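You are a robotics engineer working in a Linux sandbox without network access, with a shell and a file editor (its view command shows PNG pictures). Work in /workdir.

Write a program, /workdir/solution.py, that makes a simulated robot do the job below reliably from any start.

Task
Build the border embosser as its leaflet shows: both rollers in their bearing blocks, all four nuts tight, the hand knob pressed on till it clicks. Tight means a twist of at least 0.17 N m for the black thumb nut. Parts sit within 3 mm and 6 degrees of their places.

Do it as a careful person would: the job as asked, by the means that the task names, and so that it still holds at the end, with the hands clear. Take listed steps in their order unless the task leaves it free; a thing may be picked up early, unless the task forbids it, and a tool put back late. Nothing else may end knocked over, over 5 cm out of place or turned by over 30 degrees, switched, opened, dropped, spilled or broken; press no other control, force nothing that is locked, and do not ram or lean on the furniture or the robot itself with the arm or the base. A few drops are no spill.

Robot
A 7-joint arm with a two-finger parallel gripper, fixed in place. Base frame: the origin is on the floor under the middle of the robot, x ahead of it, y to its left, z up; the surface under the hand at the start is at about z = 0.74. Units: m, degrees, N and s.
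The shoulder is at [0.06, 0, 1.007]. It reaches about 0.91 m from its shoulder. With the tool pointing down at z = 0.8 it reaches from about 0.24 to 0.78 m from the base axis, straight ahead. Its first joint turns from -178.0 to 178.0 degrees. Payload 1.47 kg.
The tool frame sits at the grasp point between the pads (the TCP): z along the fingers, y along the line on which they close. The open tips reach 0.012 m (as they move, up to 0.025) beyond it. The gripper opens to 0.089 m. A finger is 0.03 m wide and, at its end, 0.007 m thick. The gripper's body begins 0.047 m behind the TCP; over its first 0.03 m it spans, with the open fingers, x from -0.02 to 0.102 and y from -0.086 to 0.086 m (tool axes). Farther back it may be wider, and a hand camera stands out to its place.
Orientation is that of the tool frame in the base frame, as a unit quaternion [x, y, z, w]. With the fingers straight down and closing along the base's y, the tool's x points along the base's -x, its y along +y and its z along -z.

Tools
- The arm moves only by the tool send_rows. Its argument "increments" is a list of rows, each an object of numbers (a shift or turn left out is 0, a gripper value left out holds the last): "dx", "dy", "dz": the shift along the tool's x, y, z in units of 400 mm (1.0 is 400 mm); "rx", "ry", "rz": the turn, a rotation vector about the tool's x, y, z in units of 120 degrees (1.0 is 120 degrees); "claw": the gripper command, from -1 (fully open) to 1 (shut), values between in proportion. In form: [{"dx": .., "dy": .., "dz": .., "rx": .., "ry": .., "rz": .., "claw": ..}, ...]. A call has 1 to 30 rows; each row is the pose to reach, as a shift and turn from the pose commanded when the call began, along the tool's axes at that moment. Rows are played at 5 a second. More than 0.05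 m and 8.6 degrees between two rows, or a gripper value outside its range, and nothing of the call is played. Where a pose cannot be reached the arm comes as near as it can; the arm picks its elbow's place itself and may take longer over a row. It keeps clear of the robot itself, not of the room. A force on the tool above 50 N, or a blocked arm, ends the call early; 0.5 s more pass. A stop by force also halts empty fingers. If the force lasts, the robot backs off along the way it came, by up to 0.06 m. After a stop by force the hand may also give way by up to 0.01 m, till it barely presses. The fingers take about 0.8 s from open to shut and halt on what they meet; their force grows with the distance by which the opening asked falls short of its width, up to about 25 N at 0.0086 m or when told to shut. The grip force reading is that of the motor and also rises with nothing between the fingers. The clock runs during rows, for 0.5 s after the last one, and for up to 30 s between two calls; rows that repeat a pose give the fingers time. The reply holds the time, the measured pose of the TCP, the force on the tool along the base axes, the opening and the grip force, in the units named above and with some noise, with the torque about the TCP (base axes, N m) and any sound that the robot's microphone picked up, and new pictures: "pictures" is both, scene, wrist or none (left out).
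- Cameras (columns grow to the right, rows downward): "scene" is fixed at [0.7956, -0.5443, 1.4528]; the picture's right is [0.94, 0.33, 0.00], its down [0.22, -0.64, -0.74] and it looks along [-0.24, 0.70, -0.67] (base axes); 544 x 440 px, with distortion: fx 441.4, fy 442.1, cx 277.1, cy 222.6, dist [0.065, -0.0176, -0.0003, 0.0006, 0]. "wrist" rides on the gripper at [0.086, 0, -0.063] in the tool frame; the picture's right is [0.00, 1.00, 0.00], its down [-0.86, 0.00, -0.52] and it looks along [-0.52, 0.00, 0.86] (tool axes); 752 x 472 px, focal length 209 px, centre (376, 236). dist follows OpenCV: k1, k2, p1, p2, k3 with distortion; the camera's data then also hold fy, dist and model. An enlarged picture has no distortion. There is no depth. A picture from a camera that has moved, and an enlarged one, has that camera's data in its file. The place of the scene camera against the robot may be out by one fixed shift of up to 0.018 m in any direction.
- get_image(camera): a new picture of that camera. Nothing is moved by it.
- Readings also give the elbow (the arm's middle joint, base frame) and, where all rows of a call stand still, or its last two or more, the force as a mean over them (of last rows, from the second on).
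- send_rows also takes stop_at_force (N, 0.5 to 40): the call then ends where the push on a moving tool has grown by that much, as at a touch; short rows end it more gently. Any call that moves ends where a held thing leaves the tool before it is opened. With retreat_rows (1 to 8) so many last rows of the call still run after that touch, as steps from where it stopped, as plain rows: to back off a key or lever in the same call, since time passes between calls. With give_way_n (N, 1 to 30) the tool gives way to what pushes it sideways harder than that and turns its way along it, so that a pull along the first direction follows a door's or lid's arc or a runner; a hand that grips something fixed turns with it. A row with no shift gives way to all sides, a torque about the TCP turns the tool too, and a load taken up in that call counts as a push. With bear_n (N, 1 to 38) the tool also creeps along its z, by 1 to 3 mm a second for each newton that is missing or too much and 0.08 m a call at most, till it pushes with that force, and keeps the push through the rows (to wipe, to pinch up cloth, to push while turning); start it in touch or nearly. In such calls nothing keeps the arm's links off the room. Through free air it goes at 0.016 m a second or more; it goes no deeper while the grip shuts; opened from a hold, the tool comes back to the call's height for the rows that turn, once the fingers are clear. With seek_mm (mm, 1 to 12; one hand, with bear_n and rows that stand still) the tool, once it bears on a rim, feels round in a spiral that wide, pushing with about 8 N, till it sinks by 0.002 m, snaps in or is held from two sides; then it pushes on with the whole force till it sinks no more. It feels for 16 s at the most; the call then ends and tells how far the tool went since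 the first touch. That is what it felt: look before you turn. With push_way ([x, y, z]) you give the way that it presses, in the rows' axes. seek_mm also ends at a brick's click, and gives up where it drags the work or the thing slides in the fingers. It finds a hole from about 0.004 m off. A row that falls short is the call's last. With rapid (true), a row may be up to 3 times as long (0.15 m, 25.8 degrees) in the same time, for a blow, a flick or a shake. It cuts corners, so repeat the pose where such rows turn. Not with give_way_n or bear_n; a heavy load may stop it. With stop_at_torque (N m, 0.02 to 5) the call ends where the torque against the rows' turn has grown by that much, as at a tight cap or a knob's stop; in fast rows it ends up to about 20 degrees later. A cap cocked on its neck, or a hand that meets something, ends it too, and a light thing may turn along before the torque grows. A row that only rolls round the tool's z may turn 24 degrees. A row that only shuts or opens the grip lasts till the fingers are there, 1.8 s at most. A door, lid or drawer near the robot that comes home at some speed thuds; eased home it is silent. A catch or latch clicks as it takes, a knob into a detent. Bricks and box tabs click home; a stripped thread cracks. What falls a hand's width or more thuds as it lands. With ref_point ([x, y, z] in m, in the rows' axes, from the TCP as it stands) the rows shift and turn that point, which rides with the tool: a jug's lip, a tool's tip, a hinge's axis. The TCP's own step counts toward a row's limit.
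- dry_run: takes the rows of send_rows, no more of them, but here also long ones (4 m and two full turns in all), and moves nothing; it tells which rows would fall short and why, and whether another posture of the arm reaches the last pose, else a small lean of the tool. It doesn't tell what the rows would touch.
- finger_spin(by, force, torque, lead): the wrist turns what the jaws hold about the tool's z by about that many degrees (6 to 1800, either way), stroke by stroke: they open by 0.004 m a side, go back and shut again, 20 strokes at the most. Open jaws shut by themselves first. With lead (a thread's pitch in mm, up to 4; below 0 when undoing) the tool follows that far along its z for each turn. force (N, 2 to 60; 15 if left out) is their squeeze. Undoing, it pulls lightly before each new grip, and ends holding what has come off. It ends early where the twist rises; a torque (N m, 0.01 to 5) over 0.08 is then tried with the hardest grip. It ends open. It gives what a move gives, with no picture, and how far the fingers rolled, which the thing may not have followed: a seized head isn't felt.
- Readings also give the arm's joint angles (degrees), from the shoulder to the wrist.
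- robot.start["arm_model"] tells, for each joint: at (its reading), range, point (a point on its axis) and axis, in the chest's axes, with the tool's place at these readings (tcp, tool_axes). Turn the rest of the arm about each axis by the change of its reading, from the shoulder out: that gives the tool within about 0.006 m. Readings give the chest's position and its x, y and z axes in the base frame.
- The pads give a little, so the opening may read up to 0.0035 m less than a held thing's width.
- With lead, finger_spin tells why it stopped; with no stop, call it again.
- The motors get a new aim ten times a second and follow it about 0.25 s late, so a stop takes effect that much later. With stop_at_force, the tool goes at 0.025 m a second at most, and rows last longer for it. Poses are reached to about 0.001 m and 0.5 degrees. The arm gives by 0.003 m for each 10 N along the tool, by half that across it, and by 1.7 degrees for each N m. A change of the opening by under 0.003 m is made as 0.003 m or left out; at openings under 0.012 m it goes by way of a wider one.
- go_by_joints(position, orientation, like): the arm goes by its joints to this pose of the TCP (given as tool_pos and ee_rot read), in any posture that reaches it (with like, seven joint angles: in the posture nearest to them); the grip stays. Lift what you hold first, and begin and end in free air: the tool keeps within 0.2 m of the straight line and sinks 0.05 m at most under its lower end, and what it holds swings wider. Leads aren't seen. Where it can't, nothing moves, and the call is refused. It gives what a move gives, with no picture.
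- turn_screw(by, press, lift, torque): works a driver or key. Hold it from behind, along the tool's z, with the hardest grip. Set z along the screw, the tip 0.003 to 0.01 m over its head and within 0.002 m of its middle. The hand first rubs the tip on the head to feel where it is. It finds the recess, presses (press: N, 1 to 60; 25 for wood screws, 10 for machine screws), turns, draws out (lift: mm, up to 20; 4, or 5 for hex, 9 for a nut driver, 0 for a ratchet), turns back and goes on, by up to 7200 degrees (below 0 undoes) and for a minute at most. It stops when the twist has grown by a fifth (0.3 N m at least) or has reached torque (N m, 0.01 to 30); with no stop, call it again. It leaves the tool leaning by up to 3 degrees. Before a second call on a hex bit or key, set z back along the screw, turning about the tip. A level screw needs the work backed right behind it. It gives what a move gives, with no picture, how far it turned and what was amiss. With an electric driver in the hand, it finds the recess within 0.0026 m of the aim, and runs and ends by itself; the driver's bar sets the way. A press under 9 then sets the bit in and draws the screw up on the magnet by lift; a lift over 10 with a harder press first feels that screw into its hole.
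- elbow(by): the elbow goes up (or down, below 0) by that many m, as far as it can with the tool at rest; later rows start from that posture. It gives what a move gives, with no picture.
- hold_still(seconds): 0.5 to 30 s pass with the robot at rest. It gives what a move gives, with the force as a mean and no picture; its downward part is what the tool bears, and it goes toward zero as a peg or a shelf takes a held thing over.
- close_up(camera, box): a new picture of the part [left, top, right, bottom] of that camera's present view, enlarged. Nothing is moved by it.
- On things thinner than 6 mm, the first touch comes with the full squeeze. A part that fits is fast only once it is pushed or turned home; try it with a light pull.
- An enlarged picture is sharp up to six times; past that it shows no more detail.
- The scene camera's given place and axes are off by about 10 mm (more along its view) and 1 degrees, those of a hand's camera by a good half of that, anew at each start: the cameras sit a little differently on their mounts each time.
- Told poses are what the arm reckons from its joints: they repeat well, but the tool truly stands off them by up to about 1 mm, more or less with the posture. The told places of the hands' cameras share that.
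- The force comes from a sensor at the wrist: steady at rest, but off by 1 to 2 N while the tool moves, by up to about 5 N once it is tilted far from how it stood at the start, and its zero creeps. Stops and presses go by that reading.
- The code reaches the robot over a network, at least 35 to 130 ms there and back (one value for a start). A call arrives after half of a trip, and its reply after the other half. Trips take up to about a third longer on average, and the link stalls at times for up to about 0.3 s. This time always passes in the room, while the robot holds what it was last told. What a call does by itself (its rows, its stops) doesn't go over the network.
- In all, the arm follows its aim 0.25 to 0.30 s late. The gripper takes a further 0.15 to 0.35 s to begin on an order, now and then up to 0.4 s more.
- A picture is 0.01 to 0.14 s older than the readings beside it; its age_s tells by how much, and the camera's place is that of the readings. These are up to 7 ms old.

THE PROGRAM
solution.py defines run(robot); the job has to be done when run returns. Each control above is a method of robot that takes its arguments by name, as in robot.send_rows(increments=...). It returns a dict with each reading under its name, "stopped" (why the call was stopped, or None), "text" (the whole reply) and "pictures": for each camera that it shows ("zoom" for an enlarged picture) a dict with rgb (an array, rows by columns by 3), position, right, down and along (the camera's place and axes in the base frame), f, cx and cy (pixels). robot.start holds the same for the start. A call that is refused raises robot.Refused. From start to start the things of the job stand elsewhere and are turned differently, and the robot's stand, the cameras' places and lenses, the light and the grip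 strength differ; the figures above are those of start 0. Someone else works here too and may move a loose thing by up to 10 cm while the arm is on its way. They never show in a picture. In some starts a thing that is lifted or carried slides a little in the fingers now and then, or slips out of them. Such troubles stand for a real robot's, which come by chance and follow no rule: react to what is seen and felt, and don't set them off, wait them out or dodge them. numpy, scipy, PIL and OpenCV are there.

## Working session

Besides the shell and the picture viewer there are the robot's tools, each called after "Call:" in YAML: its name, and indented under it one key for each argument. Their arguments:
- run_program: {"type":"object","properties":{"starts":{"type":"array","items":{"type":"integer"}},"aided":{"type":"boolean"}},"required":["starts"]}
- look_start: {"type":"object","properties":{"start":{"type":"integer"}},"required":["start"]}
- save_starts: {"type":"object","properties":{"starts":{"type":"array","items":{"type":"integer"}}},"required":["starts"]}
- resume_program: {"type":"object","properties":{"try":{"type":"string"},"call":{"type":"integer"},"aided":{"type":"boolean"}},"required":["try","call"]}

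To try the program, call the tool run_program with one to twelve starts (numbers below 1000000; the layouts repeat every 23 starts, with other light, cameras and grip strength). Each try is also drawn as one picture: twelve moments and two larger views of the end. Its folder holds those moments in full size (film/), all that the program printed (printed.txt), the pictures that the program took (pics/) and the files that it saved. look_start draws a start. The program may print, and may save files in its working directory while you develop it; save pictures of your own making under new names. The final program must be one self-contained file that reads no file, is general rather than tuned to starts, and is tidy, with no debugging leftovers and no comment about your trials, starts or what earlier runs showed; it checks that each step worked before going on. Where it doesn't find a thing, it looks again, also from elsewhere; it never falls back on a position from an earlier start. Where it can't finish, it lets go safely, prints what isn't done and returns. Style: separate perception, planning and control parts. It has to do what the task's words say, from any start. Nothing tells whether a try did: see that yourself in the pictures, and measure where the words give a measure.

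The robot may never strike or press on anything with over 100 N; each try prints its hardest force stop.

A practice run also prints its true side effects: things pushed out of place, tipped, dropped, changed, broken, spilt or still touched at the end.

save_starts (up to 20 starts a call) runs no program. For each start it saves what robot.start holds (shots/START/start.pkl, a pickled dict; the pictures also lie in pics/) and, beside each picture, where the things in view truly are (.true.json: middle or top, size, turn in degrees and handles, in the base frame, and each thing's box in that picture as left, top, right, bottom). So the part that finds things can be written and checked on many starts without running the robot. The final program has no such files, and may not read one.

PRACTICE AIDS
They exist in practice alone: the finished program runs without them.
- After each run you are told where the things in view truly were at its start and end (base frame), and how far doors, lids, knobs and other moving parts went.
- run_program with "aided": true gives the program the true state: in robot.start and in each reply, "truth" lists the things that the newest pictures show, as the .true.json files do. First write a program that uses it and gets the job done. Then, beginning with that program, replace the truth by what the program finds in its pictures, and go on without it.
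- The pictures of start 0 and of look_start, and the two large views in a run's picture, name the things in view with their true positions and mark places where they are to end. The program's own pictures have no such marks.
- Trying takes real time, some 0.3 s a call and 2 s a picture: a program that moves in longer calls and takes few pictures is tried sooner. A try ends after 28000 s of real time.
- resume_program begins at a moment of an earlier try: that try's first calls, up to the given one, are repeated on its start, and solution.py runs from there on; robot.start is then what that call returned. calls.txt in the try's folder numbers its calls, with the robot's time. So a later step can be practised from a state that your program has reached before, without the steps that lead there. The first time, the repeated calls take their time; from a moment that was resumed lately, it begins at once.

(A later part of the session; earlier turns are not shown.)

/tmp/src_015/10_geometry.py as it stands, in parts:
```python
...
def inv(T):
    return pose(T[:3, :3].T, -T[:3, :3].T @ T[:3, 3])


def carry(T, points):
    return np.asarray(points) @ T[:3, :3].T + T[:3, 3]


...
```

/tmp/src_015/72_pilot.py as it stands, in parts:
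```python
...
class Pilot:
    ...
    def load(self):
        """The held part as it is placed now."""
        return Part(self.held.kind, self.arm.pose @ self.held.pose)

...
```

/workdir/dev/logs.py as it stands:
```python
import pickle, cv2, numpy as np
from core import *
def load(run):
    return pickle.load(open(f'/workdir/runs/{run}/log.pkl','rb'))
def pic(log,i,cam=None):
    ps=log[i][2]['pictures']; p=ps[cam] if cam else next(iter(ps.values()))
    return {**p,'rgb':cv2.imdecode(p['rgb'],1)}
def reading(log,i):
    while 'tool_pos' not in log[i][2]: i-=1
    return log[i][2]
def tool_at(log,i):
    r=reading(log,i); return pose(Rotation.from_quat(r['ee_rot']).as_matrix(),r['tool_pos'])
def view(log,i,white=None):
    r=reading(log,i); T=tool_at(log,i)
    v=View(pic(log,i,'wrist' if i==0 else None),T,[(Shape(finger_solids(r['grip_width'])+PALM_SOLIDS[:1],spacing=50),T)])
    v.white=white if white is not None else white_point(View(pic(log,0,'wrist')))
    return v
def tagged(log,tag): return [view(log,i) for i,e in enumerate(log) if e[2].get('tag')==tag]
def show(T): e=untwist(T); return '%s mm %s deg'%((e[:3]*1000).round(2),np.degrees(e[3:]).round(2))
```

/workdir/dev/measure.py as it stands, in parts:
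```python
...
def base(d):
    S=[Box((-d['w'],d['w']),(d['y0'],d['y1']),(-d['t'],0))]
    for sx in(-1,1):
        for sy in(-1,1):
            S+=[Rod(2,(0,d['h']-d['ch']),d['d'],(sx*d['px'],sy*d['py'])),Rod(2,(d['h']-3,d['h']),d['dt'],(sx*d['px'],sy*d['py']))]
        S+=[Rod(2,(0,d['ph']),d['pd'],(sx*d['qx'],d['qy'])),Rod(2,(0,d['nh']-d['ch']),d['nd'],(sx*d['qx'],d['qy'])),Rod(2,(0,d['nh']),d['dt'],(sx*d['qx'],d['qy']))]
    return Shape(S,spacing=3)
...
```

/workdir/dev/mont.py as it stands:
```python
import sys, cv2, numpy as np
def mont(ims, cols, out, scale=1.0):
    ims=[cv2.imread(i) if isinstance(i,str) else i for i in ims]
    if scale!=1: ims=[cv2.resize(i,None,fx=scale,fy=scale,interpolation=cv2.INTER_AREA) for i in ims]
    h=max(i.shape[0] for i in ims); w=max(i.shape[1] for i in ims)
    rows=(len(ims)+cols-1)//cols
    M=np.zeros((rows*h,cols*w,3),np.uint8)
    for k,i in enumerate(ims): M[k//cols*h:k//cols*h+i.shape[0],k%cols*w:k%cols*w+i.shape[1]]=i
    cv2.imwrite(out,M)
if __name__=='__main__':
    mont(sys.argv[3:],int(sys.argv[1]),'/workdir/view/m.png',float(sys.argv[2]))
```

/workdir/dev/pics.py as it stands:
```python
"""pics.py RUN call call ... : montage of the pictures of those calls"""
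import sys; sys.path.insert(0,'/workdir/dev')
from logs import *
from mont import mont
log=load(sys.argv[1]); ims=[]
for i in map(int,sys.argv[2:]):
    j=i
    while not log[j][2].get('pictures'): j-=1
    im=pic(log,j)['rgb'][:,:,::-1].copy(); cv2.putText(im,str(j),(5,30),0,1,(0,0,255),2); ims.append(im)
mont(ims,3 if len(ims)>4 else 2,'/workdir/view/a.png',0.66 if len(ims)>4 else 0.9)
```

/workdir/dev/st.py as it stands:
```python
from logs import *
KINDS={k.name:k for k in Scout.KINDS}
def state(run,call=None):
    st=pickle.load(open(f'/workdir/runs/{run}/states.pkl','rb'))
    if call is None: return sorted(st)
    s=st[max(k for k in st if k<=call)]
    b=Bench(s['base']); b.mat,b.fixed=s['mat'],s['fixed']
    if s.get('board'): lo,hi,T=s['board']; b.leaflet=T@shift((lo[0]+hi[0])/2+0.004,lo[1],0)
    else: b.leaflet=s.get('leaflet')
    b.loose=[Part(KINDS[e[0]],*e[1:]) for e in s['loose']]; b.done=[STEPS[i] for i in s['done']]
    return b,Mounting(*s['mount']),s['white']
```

Call:
run_program:
  starts: [19,21,22,18]

```text
start 19: the program ran to its end; ended at 1591 s after 532 calls; force stops 0; side effects: none; picture: runs/018_start19/film.png
truly, at the start (base frame, m): black bearing block middle [0.171, 0.634, 0.757], turned -18.0 degrees; black bearing block middle [0.003, 0.541, 0.752], turned 44.0 degrees; white bearing block middle [0.279, 0.562, 0.761], turned -45.0 degrees; white bearing block middle [0.141, 0.452, 0.761], turned -160.0 degrees; blue bearing block middle [0.333, 0.525, 0.754], turned 61.0 degrees; blue bearing block middle [0.31, 0.385, 0.754], turned 164.0 degrees; black rubber roller middle [0.661, 0.194, 0.761], turned -135.0 degrees; gold pattern roller middle [0.618, 0.139, 0.761], turned -136.0 degrees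; silver feed plate middle [0.283, 0.293, 0.76], turned -45.0 degrees; cream bridge middle [0.099, 0.389, 0.759], turned -40.0 degrees; red spacer middle [0.465, 0.099, 0.753], turned 4.0 degrees; red spacer middle [0.537, 0.078, 0.753], turned 142.0 degrees; red spacer middle [0.561, 0.138, 0.753], turned 22.0 degrees; red spacer middle [0.64, -0.101, 0.747], turned -91.0 degrees; black thumb nut middle [0.725, 0.113, 0.753], turned -45.0 degrees; black thumb nut middle [0.497, -0.036, 0.753], turned 16.0 degrees
truly, at the end (base frame, m): black bearing block middle [0.487, 0.303, 0.772], turned -44.0 degrees; black bearing block middle [0.402, 0.388, 0.772], turned -45.0 degrees; white bearing block middle [0.402, 0.388, 0.799], turned -45.0 degrees; white bearing block middle [0.486, 0.303, 0.799], turned 135.0 degrees; blue bearing block middle [0.487, 0.302, 0.823], turned -45.0 degrees; blue bearing block middle [0.402, 0.388, 0.823], turned 135.0 degrees; black rubber roller middle [0.444, 0.346, 0.783], turned 45.0 degrees; gold pattern roller middle [0.451, 0.339, 0.814], turned 45.0 degrees; silver feed plate middle [0.413, 0.315, 0.801], turned -45.0 degrees; cream bridge middle [0.445, 0.344, 0.853], turned 135.0 degrees; red spacer middle [0.506, 0.322, 0.838], turned 24.0 degrees; red spacer middle [0.381, 0.368, 0.838], turned 177.0 degrees; red spacer middle [0.422, 0.407, 0.838], turned 42.0 degrees; red spacer middle [0.466, 0.282, 0.838], turned -48.0 degrees; black thumb nut middle [0.382, 0.368, 0.859], turned -67.0 degrees; black thumb nut middle [0.506, 0.322, 0.859], turned 12.0 degrees
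Setback: the blue bearing block is not where it was.
Setback: the bridge slipped out of the fingers.
The embosser is built: four nuts are tight and the knob has clicked.

start 21: the program ran to its end; ended at 1566 s after 524 calls; force stops 0; side effects: none; picture: runs/018_start21/film.png
truly, at the start (base frame, m): black bearing block middle [0.243, 0.54, 0.758], turned 9.0 degrees; black bearing block middle [0.174, 0.626, 0.752], turned -160.0 degrees; white bearing block middle [0.35, 0.562, 0.761], turned -45.0 degrees; white bearing block middle [0.272, 0.484, 0.761], turned -45.0 degrees; blue bearing block middle [0.494, 0.654, 0.748], turned -162.0 degrees; blue bearing block middle [0.337, 0.403, 0.754], turned -171.0 degrees; black rubber roller middle [0.732, 0.194, 0.761], turned -135.0 degrees; gold pattern roller middle [0.688, 0.139, 0.761], turned -136.0 degrees; silver feed plate middle [0.362, 0.276, 0.761], turned -50.0 degrees; cream bridge middle [0.198, 0.41, 0.762], turned -45.0 degrees; red spacer middle [0.541, 0.122, 0.753], turned 126.0 degrees; red spacer middle [0.635, 0.059, 0.753], turned 28.0 degrees; red spacer middle [0.607, 0.151, 0.753], turned -141.0 degrees; red spacer middle [0.666, -0.052, 0.753], turned 95.0 degrees; black thumb nut middle [0.509, 0.092, 0.753], turned -45.0 degrees; black thumb nut middle [0.564, -0.033, 0.753], turned -113.0 degrees
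truly, at the end (base frame, m): black bearing block middle [0.472, 0.388, 0.772], turned -45.0 degrees; black bearing block middle [0.557, 0.303, 0.772], turned 135.0 degrees; white bearing block middle [0.472, 0.388, 0.799], turned -45.0 degrees; white bearing block middle [0.557, 0.303, 0.799], turned -45.0 degrees; blue bearing block middle [0.557, 0.303, 0.823], turned 135.0 degrees; blue bearing block middle [0.472, 0.387, 0.823], turned 135.0 degrees; black rubber roller middle [0.514, 0.345, 0.783], turned 45.0 degrees; gold pattern roller middle [0.521, 0.338, 0.814], turned 45.0 degrees; silver feed plate middle [0.484, 0.315, 0.801], turned -45.0 degrees; cream bridge middle [0.514, 0.346, 0.853], turned 135.0 degrees; red spacer middle [0.577, 0.323, 0.838], turned 138.0 degrees; red spacer middle [0.452, 0.368, 0.838], turned 68.0 degrees; red spacer middle [0.536, 0.283, 0.838], turned -87.0 degrees; red spacer middle [0.492, 0.407, 0.838], turned 154.0 degrees; black thumb nut middle [0.577, 0.323, 0.859], turned -62.0 degrees; black thumb nut middle [0.492, 0.407, 0.859], turned -86.0 degrees
Setback: the white bearing block is not where it was.
The embosser is built: four nuts are tight and the knob has clicked.

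start 22: the program ran to its end; ended at 1560 s after 540 calls; force stops 0; side effects: none; picture: runs/018_start22/film.png
truly, at the start (base frame, m): black bearing block middle [0.317, 0.499, 0.757], turned -97.0 degrees; black bearing block middle [0.158, 0.416, 0.752], turned 116.0 degrees; white bearing block middle [0.436, 0.408, 0.761], turned 54.0 degrees; white bearing block middle [0.343, 0.343, 0.761], turned -45.0 degrees; blue bearing block middle [0.486, 0.488, 0.748], turned -160.0 degrees; blue bearing block middle [0.4, 0.195, 0.754], turned 117.0 degrees; black rubber roller middle [0.803, 0.053, 0.761], turned -135.0 degrees; gold pattern roller middle [0.759, -0.002, 0.761], turned -136.0 degrees; silver feed plate middle [0.439, 0.106, 0.761], turned 24.0 degrees; cream bridge middle [0.269, 0.269, 0.762], turned -45.0 degrees; red spacer middle [0.883, -0.049, 0.753], turned -121.0 degrees; red spacer middle [0.614, -0.074, 0.753], turned 24.0 degrees; red spacer middle [0.598, -0.118, 0.753], turned 86.0 degrees; red spacer middle [0.799, -0.201, 0.747], turned 153.0 degrees; black thumb nut middle [0.562, -0.077, 0.753], turned 127.0 degrees; black thumb nut middle [0.726, -0.107, 0.753], turned 154.0 degrees
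truly, at the end (base frame, m): black bearing block middle [0.628, 0.161, 0.772], turned -46.0 degrees; black bearing block middle [0.543, 0.246, 0.772], turned 135.0 degrees; white bearing block middle [0.628, 0.161, 0.799], turned 135.0 degrees; white bearing block middle [0.543, 0.246, 0.799], turned -46.0 degrees; blue bearing block middle [0.627, 0.161, 0.823], turned 134.0 degrees; blue bearing block middle [0.543, 0.246, 0.823], turned 135.0 degrees; black rubber roller middle [0.586, 0.204, 0.783], turned -135.0 degrees; gold pattern roller middle [0.591, 0.197, 0.814], turned 45.0 degrees; silver feed plate middle [0.554, 0.173, 0.801], turned 135.0 degrees; cream bridge middle [0.585, 0.204, 0.853], turned 135.0 degrees; red spacer middle [0.607, 0.141, 0.838], turned -69.0 degrees; red spacer middle [0.647, 0.181, 0.838], turned 49.0 degrees; red spacer middle [0.523, 0.227, 0.838], turned 127.0 degrees; red spacer middle [0.563, 0.265, 0.838], turned -174.0 degrees; black thumb nut middle [0.563, 0.266, 0.859], turned 164.0 degrees; black thumb nut middle [0.647, 0.181, 0.859], turned 159.0 degrees
Setback: the spacer is not on its seat.
The embosser is built: four nuts are tight and the knob has clicked.

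start 18: the program ran to its end; ended at 1582 s after 538 calls; force stops 0; side effects: none; picture: runs/018_start18/film.png
truly, at the start (base frame, m): black bearing block middle [0.241, 0.655, 0.758], turned -70.0 degrees; black bearing block middle [0.173, 0.705, 0.752], turned 67.0 degrees; white bearing block middle [0.35, 0.633, 0.761], turned -45.0 degrees; white bearing block middle [0.272, 0.555, 0.761], turned -45.0 degrees; blue bearing block middle [0.635, 0.441, 0.748], turned 47.0 degrees; blue bearing block middle [0.363, 0.408, 0.754], turned 48.0 degrees; black rubber roller middle [0.732, 0.265, 0.761], turned -135.0 degrees; gold pattern roller middle [0.688, 0.21, 0.761], turned -136.0 degrees; silver feed plate middle [0.307, 0.363, 0.76], turned 105.0 degrees; cream bridge middle [0.198, 0.481, 0.762], turned -45.0 degrees; red spacer middle [0.602, 0.269, 0.753], turned 100.0 degrees; red spacer middle [0.646, 0.176, 0.753], turned 87.0 degrees; red spacer middle [0.619, 0.151, 0.753], turned 100.0 degrees; red spacer middle [0.689, 0.059, 0.753], turned 130.0 degrees; black thumb nut middle [0.509, 0.163, 0.753], turned -45.0 degrees; black thumb nut middle [0.656, 0.126, 0.753], turned 21.0 degrees
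truly, at the end (base frame, m): black bearing block middle [0.473, 0.458, 0.772], turned -45.0 degrees; black bearing block middle [0.558, 0.373, 0.772], turned -44.0 degrees; white bearing block middle [0.558, 0.374, 0.799], turned -45.0 degrees; white bearing block middle [0.472, 0.459, 0.799], turned -45.0 degrees; blue bearing block middle [0.558, 0.374, 0.823], turned -44.0 degrees; blue bearing block middle [0.473, 0.458, 0.823], turned 136.0 degrees; black rubber roller middle [0.515, 0.417, 0.783], turned -135.0 degrees; gold pattern roller middle [0.522, 0.409, 0.814], turned 45.0 degrees; silver feed plate middle [0.484, 0.385, 0.801], turned 135.0 degrees; cream bridge middle [0.516, 0.416, 0.853], turned 135.0 degrees; red spacer middle [0.453, 0.438, 0.838], turned 117.0 degrees; red spacer middle [0.493, 0.479, 0.838], turned 121.0 degrees; red spacer middle [0.538, 0.354, 0.838], turned 107.0 degrees; red spacer middle [0.578, 0.393, 0.838], turned 151.0 degrees; black thumb nut middle [0.538, 0.354, 0.859], turned -34.0 degrees; black thumb nut middle [0.453, 0.438, 0.859], turned 11.0 degrees
Setback: the blue bearing block is not where it was.
Setback: the blue bearing block is not on its seat.
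The embosser is built: four nuts are tight and the knob has clicked.
```

```bash
cd /workdir; dev/brief.sh 018_start19 018_start21 018_start22 018_start18 | grep -v turned | cut -c1-170; grep -h rss runs/018_*/trace.txt | grep "STEP 18"; grep -v turned runs/018_start18/trace.txt | sed -n '/STEP 8/,/STEP 9/p' | cut -c1-150
```

```text
== 018_start19
s  31 64 survey [-0.9 -4.9 19.3] [0.5 0.5 0.2] [0.4437 0.3449 0.76 ] [('space', 0.71), ('space', 0.7), ('thumb', 0.66)] 19
s8  196 342 look_again None
s8  196 342 !! take Setback the blue bearing block is not where it was
s8  200 349 stock [('blue ', 0.83, [-213.0, -11.0, -8.0], 0), ('blue ', 0.02, [-26.0, 36.0, 6.0], 94), ('blue ', 0.0, [-54.0, 1.0, 2.0], 90), ('blue ', 0.0, [44.0, 27.0, 
s12  290 476 look_again ('0.96', '[-1. 3.3 3.9] [18.4 5.4 0. ]')
s13  315 515 stop: stopped in row 4: the held thing left the tool; the commanded pose is now the measured one | heard None F [ 0. 0.5 -0.1] w 0.0
s13  316 516 !! take Setback the bridge slipped out of the fingers
s13  320 522 stock [('bridg', 0.84, [-275.0, -212.0, -4.0], 12)]
s13  330 546 in hand [-0.1 -0. 2.5] [-0.2 -0.3 -0.1] [-0.2 0.1 2.5] 0.73
s16  422 1027 look_again ('0.77', '[1.8 0. 0.2] [ 2.8 -8.6 -0. ]')
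s16  429 1040 in hand [ 1.2 -0.1 0.9] [-0.4 1.6 -0.5] [1.9 0.1 1. ] 0.83
s17  468 1268 in hand [-0.8 0.2 1.1] [ 1.4 -4.5 -1.7] [-2.6 -0.5 1.3] 0.90
s18  531 1588 seat ('0.82', '[2.9 0.2 1.4] [-0. -0.1 -0.4]')
== 018_start21
s  34 97 stock [('blue ', 0.92, [-167.0, -85.0, -5.0], 0), ('blue ', 0.91, [-233.0, 204.0, -12.0], 0)]
s  34 97 survey [ 0.1 2.7 -5.5] [-0.1 -0.1 0.2] [0.5146 0.3448 0.76 ] [('space', 0.76), ('space', 0.75), ('gold ', 0.74)] 19
s5  138 258 look_again None
s5  138 258 !! take Setback the white bearing block is not where it was
s5  142 262 stock [('white', 0.94, [-215.0, -16.0, 1.0], 0), ('white', 0.61, [-208.0, -172.0, 12.0], 0), ('white', 0.55, [-330.0, -178.0, -14.0], 0), ('white', 0.06, [-35
s8  205 360 take [-233. 204. -14.] cost 85 lean 30/30 roll 39/76 [ 1. 0. 24.]
s18  523 1563 seat ('0.84', '[4.5 0. 1.8] [-0. -0.1 -0.3]')
== 018_start22
s  27 59 survey [2.7 4.6 1. ] [-0.4 -0.8 -0.6] [0.5853 0.2036 0.76 ] [('gold ', 0.73), ('thumb', 0.73), ('space', 0.72)] 19
s11  257 422 look_again ('0.92', '[-1.2 2.8 3.1] [16.4 8.3 0. ]')
s12  300 482 seat ('0.70', '[ 0.1 -0.1 2.5] [-0.8 -0.2 -0. ]')
s12  300 482 !! carry_out Setback the spacer is not on its seat
s12  305 487 seat None
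s18  539 1557 seat ('0.84', '[ 3.2 -0.6 1.5] [-0. 0.1 -0.5]')
== 018_start18
s  29 61 survey [ 3.5 -1.1 0.2] [-0.3 0.1 -0.8] [0.5148 0.4158 0.7601] [('feed ', 0.71), ('space', 0.71), ('space', 0.7)] 19
s7  178 310 look_again None
s7  178 310 !! take Setback the blue bearing block is not where it was
s7  182 317 stock [('blue ', 0.88, [-18.0, -116.0, -5.0], 0), ('blue ', 0.84, [68.0, 103.0, -12.0], 90)]
s8  201 348 take [ 68. 103. -12.] cost 85 lean 10/10 roll 76/-1 [ 28. -13. 8.]
s8  207 376 lay_down [-157. -71. -7.]
s8  211 386 take [-165. -73. -7.] cost 104 lean 60/30 roll 90/81 [16. 0. 14.]
s8  220 407 in hand [-2.4 0.2 0. ] [0.4 4.4 0.4] [-1.4 0.1 0.8] 0.96
s8  233 424 SEEK from [59.8 0.5 71. ]
s8  234 432 stop: stopped in row 5: it sank and bears again, or is held from two sides; the commanded pose is now the measured o | heard None F [0.01 0.01 6.81] w 0.0779
s8  234 432 SEEK to [59.8 0.8 58.4] ince the first touch: [0.0005, 0.0003, -0.0127] chest position: [0.0, -0.0, 1.0072] chest axes: [[1.0, 0.0, 0.0], [0.0, 1.0, 0.0], [0.
s8  240 438 seat ('0.87', '[-0.3 -0.6 3.6] [-4. 1.1 0.5]')
s8  240 438 !! carry_out Setback the blue bearing block is not on its seat
s8  244 444 seat ('0.82', '[-0.4 -0.5 2.2] [ 0.9 0.9 -0.6]')
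s18  537 1579 seat ('0.83', '[ 3.9 -0.4 1.6] [-0. -0. -0.4]')
 513   1542 STEP 18 hand knob rss 263
 510   1554 STEP 18 hand knob rss 263
 502   1530 STEP 18 hand knob rss 274
 516   1522 STEP 18 hand knob rss 263
 201    348 STEP 8 blue bearing block rss 263
 201    348    take [ 68. 103. -12.] cost 85 lean 10/10 roll 76/-1 [ 28. -13.   8.]
 203    369    look_again ('0.82', '[ 0.7 -0.7  0.1] [-0.2  0.   0. ]')
 207    376    held w 16.0 [-0.5  0.1 -0.4]
 207    376    lay_down [-157.  -71.   -7.]
 211    386    take [-165.  -73.   -7.] cost 104 lean 60/30 roll 90/81 [16.  0. 14.]
 213    394    look_again ('0.85', '[ 0.4 -0.2 -1.9] [-0.4 -0.  -0. ]')
 217    402    held w 77.9 [-0.3 -0.5 -0.6]
 220    407       base [-0.5  0.2 -0. ] [ 0.2 -0.2  0.1] 0.83 z 760.2
 220    407    in hand [-2.4  0.2  0. ] [0.4 4.4 0.4] [-1.4  0.1  0.8] 0.96
 227    416       stop: stopped in row 3: the force on the tool changed by as much as was asked; the commanded pose now lies on the ro | heard None F 
 230    420       stop: stopped in row 4: the force on the tool changed by as much as was asked; the commanded pose now lies on the ro | heard None F 
 232    423       stop: stopped in row 3: the force on the tool changed by as much as was asked; the commanded pose now lies on the ro | heard None F 
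 233    424    SEEK from [59.8  0.5 71. ]
 234    432       stop: stopped in row 5: it sank and bears again, or is held from two sides; the commanded pose is now the measured o | heard None F 
 234    432    SEEK to [59.8  0.8 58.4] ince the first touch: [0.0005, 0.0003, -0.0127] chest position: [0.0, -0.0, 1.0072] chest axes: [[1.0, 0.0, 0.
 235    434    inserted [-0.2  1.1  3.9] [-0.3  0.8  0.2] [-0.73 -0.29 -1.31] [23.8 50.   0.4 68.9 32.8 78.  56.6]
 240    438       base [0.1 0.3 0.3] [-0.1 -0.   0.3] 0.79 z 760.5
 240    438    seat ('0.87', '[-0.3 -0.6  3.6] [-4.   1.1  0.5]')
 240    438 !! carry_out Setback the blue bearing block is not on its seat
 240    438 STEP 8 blue bearing block rss 263
 244    444       base [ 1.6 -0.2 -0.3] [-0.3 -0.1 -0. ] 0.78 z 760.2
 244    444    seat ('0.82', '[-0.4 -0.5  2.2] [ 0.9  0.9 -0.6]')
 244    444 STEP 9 spacer rss 263
```

View /workdir/runs/018_start22/film.png

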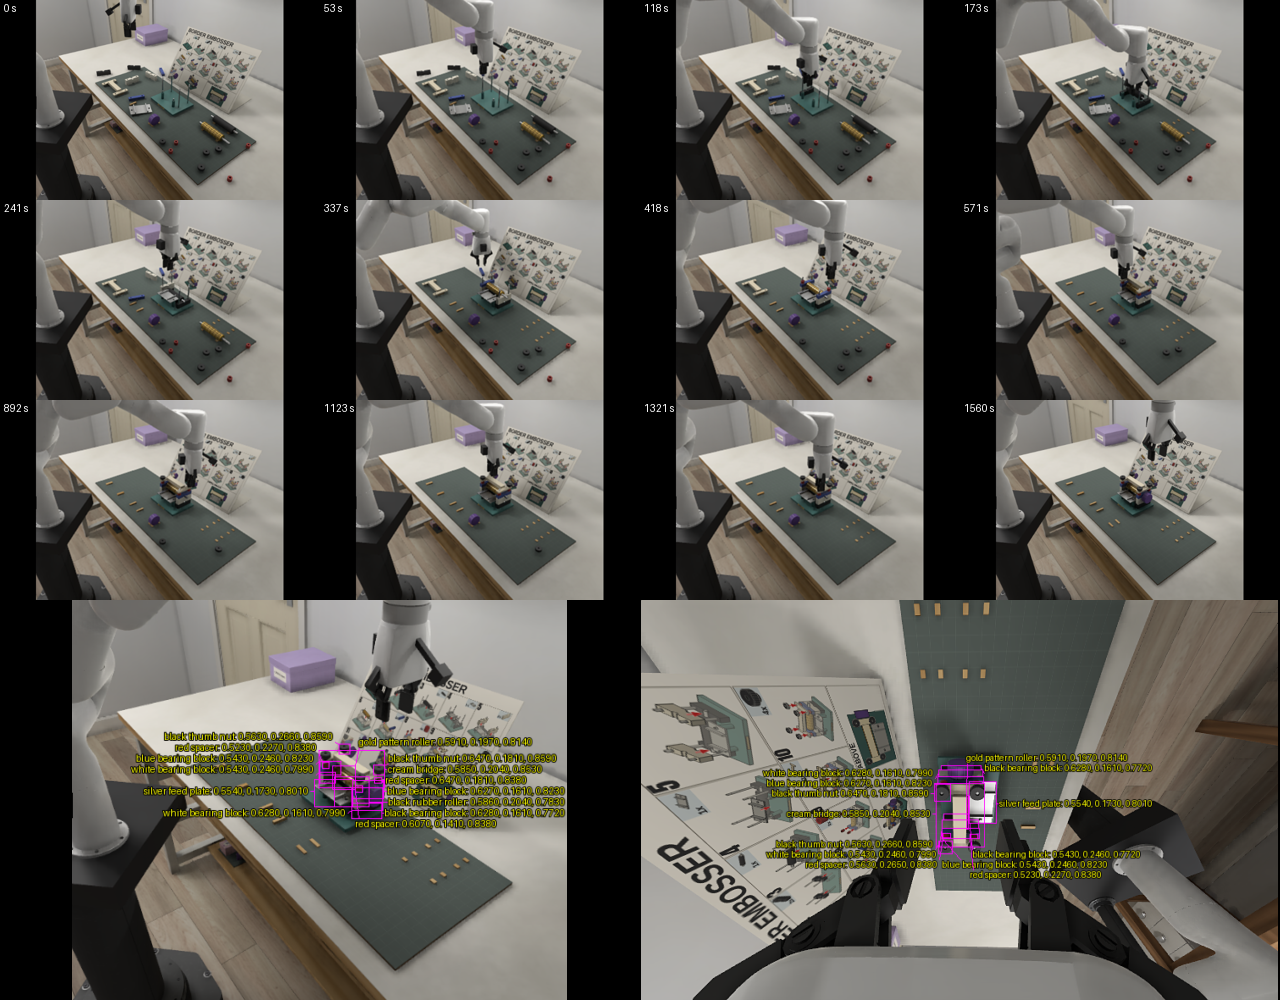

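```bash
cd /workdir; ls shots/0/pics start0/pics; python3 - <<'P'
import json,glob
for f in sorted(glob.glob('/workdir/shots/[02]/pics/*.true.json')):
    d=json.load(open(f)); L=d if isinstance(d,list) else d.get('things',d)
    print(f,len(L),[t['name'] for t in L][14:])
    for t in L:
        if 'knob' in t['name'] or 'gold' in t['name']: print('   ',t)
P
ls runs; grep -l -i knob runs/*/printed.txt | head -5; ls dev
```

```text
shots/0/pics:
000_scene.json
000_scene.png
000_scene.true.json
000_wrist.json
000_wrist.png
000_wrist.true.json

start0/pics:
000_scene.json
000_scene.png
000_wrist.json
000_wrist.png
/workdir/shots/0/pics/000_scene.true.json 16 ['black thumb nut', 'black thumb nut']
    {'name': 'gold pattern roller', 'centre': [0.794, 0.033, 0.761], 'size': [0.029, 0.029, 0.155], 'yaw': -136.0, 'tilt': 90, 'foot_top_z': [0.746, 0.775], 'box': [359, 270, 412, 332]}
/workdir/shots/0/pics/000_wrist.true.json 16 ['black thumb nut', 'black thumb nut']
    {'name': 'gold pattern roller', 'centre': [0.794, 0.033, 0.761], 'size': [0.029, 0.029, 0.155], 'yaw': -136.0, 'tilt': 90, 'foot_top_z': [0.746, 0.775]}
/workdir/shots/2/pics/000_scene.true.json 16 ['black thumb nut', 'black thumb nut']
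    {'name': 'gold pattern roller', 'centre': [0.724, 0.033, 0.761], 'size': [0.029, 0.029, 0.155], 'yaw': -136.0, 'tilt': 90, 'foot_top_z': [0.746, 0.775], 'box': [350, 286, 388, 350]}
/workdir/shots/2/pics/000_wrist.true.json 16 ['black thumb nut', 'black thumb nut']
    {'name': 'gold pattern roller', 'centre': [0.724, 0.033, 0.761], 'size': [0.029, 0.029, 0.155], 'yaw': -136.0, 'tilt': 90, 'foot_top_z': [0.746, 0.775], 'box': [421, 279, 468, 317]}
002_start7
003_start7
004_start0
005_start5
006_start5
007_start5
008_start5
009_start5
010_start0
010_start2
011_start1
011_start10
011_start11
011_start3
011_start4
011_start5
011_start6
011_start7
011_start8
011_start9
012_start5
013_start5
014_start0
014_start1
014_start2
014_start3
014_start4
014_start6
015_start0
015_start1
015_start10
015_start11
015_start2
015_start7
015_start8
015_start9
016_start0
017_start10
017_start11
017_start12
017_start13
017_start14
017_start15
017_start16
017_start17
017_start18
017_start19
017_start20
017_start21
018_start18
018_start19
018_start21
018_start22
runs/003_start7/printed.txt
runs/005_start5/printed.txt
runs/014_start0/printed.txt
runs/014_start1/printed.txt
runs/014_start2/printed.txt
ba0.py
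ba_sift.py
basic.py
brief.sh
build.py
chk1.py
core.py
ed.py
exp_hold.py
exp_torque.py
g1.py
lint.py
load.py
logs.py
meas5.pkl
measure.py
measure2.py
mkresume.py
mont.py
pics.py
pv.py
rec.py
st.py
surv.py
t1.py
t2.py
t3.py
t4.py
t5.py
t6.py
t7.py
trace.py
x1.py
x2.py
x3.py
x4.py
x_common.py
```

```bash
cd /workdir; grep -v turned runs/018_start21/trace.txt | sed -n '/STEP 18/,$p' | cut -c1-200;  cd dev; python3 - <<'P'
from st import *
for run in ('018_start21','018_start22'):
    log=load(run); b,m,w=state(run,600)
    for i in range(len(log)-14,len(log)):
        r=log[i][2]
        if 'tool_pos' in r: print(i,log[i][0],(carry(inv(b.base),r['tool_pos'])*1000).round(1),(b.base[:3,:3].T@r['ft_force']).round(1),r['grip_width'],r.get('heard'),str(r.get('stopped'))[:30])
        else: print(i,log[i][0])
P
python3 pics.py 018_start21 515 516 522 523
```

```text
 502   1530 STEP 18 hand knob rss 274
 502   1530    take [  70. -173.    8.] cost 20 lean 0/0 roll 68/73 [ 21.   0. -15.]
 504   1536    look_again ('0.88', '[1.2 0.3 1.3] [-0.  -0.  -0.3]')
 508   1543    held w 44.6 [-0.7 -0.1 -0.3]
 511   1546       base [0.3 0.2 0.8] [-0.2 -0.3  0.4] 0.84 z 760.3
 511   1546    in hand [0.3 0.1 0.3] [ 0.  -0.7 -0.1] [0.1 0.1 0.2] 0.89
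 516   1556       stop: None | heard snap F [ 1.4 -1.8  0.1] w 0.0446
 516   1556    inserted [0.6 0.3 0.1] [-0.2  0.2 -0.1] [ 1.4 -1.8  0.1] [25.1 31.7  4.4 96.7 -4.3 52.  76.2]
 516   1556    knob before [70.4 -0.3 54.4] True
 518   1558    knob after [72.9 -0.3 54.3] [-0.8  0.8  0.4]
 523   1563       base [-1.1  0.  -0.4] [ 0.2  0.3 -0.4] 0.81 z 759.9
 523   1563    seat ('0.84', '[4.5 0.  1.8] [-0.  -0.1 -0.3]')
511 close_up
512 send_rows [109.1   1.6 151.1] [-0.2 -0.4 -0.2] 0.0446 None None
513 send_rows [110.    1.2  71. ] [-0.5 -0.2 -0.1] 0.0446 None None
514 send_rows [110.    1.4  71.5] [-0.4 -0.4 -0.3] 0.0446 None None
515 send_rows [103.    1.3  71.4] [-0.2 -0.4  0.1] 0.0446 None None
516 send_rows [91.5  1.  71.2] [ 2.3 -0.3  0.1] 0.0446 snap None
517 send_rows [91.9  1.2 71.2] [-1.8  0.8 -0. ] 0.0446 None None
518 send_rows [94.   1.  71.1] [-1.1 -0.   0.4] 0.0446 None None
519 send_rows [94.3  1.  71.1] [-0.3 -0.4  0.2] 0.0528 None None
520 send_rows [114.6   0.8  71.5] [-0.4 -0.4 -0.1] 0.0528 None None
521 send_rows [114.6   0.9 162.9] [-0.3 -0.1 -0. ] 0.0528 None None
522 close_up
523 close_up
524 send_rows [113.8   0.9 280.9] [-0.7 -0.6  0.2] 0.0528 None None
527 send_rows [110.3  -0.7  69.8] [1.  0.4 0.2] 0.0444 None None
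528 send_rows [110.4  -0.6  70.1] [ 1.   0.4 -0.1] 0.0444 None None
529 send_rows [109.7   0.4  69.8] [1.  0.6 0. ] 0.0444 None None
530 send_rows [103.4   0.3  69.9] [0.9 0.4 0.2] 0.0444 None None
531 send_rows [91.4 -0.2 70.1] [4.  0.6 0.4] 0.0444 snap None
532 send_rows [92.4  0.2 70. ] [0.4 0.4 0.4] 0.0444 None None
533 send_rows [94.1  0.3 70. ] [0.8 0.5 0.2] 0.0444 None None
534 send_rows [93.9 -0.5 69.9] [1.8 0.9 0.2] 0.0444 None None
535 send_rows [93.9 -0.5 69.9] [0.9 0.5 0.2] 0.0528 None None
536 send_rows [114.   -0.3  70.1] [1.  0.4 0.2] 0.0528 None None
537 send_rows [113.8  -1.  162. ] [ 0.8  0.4 -0.3] 0.0528 None None
538 close_up
539 close_up
540 send_rows [113.3  -1.7 280.7] [0.9 0.2 0.7] 0.0528 None None
```

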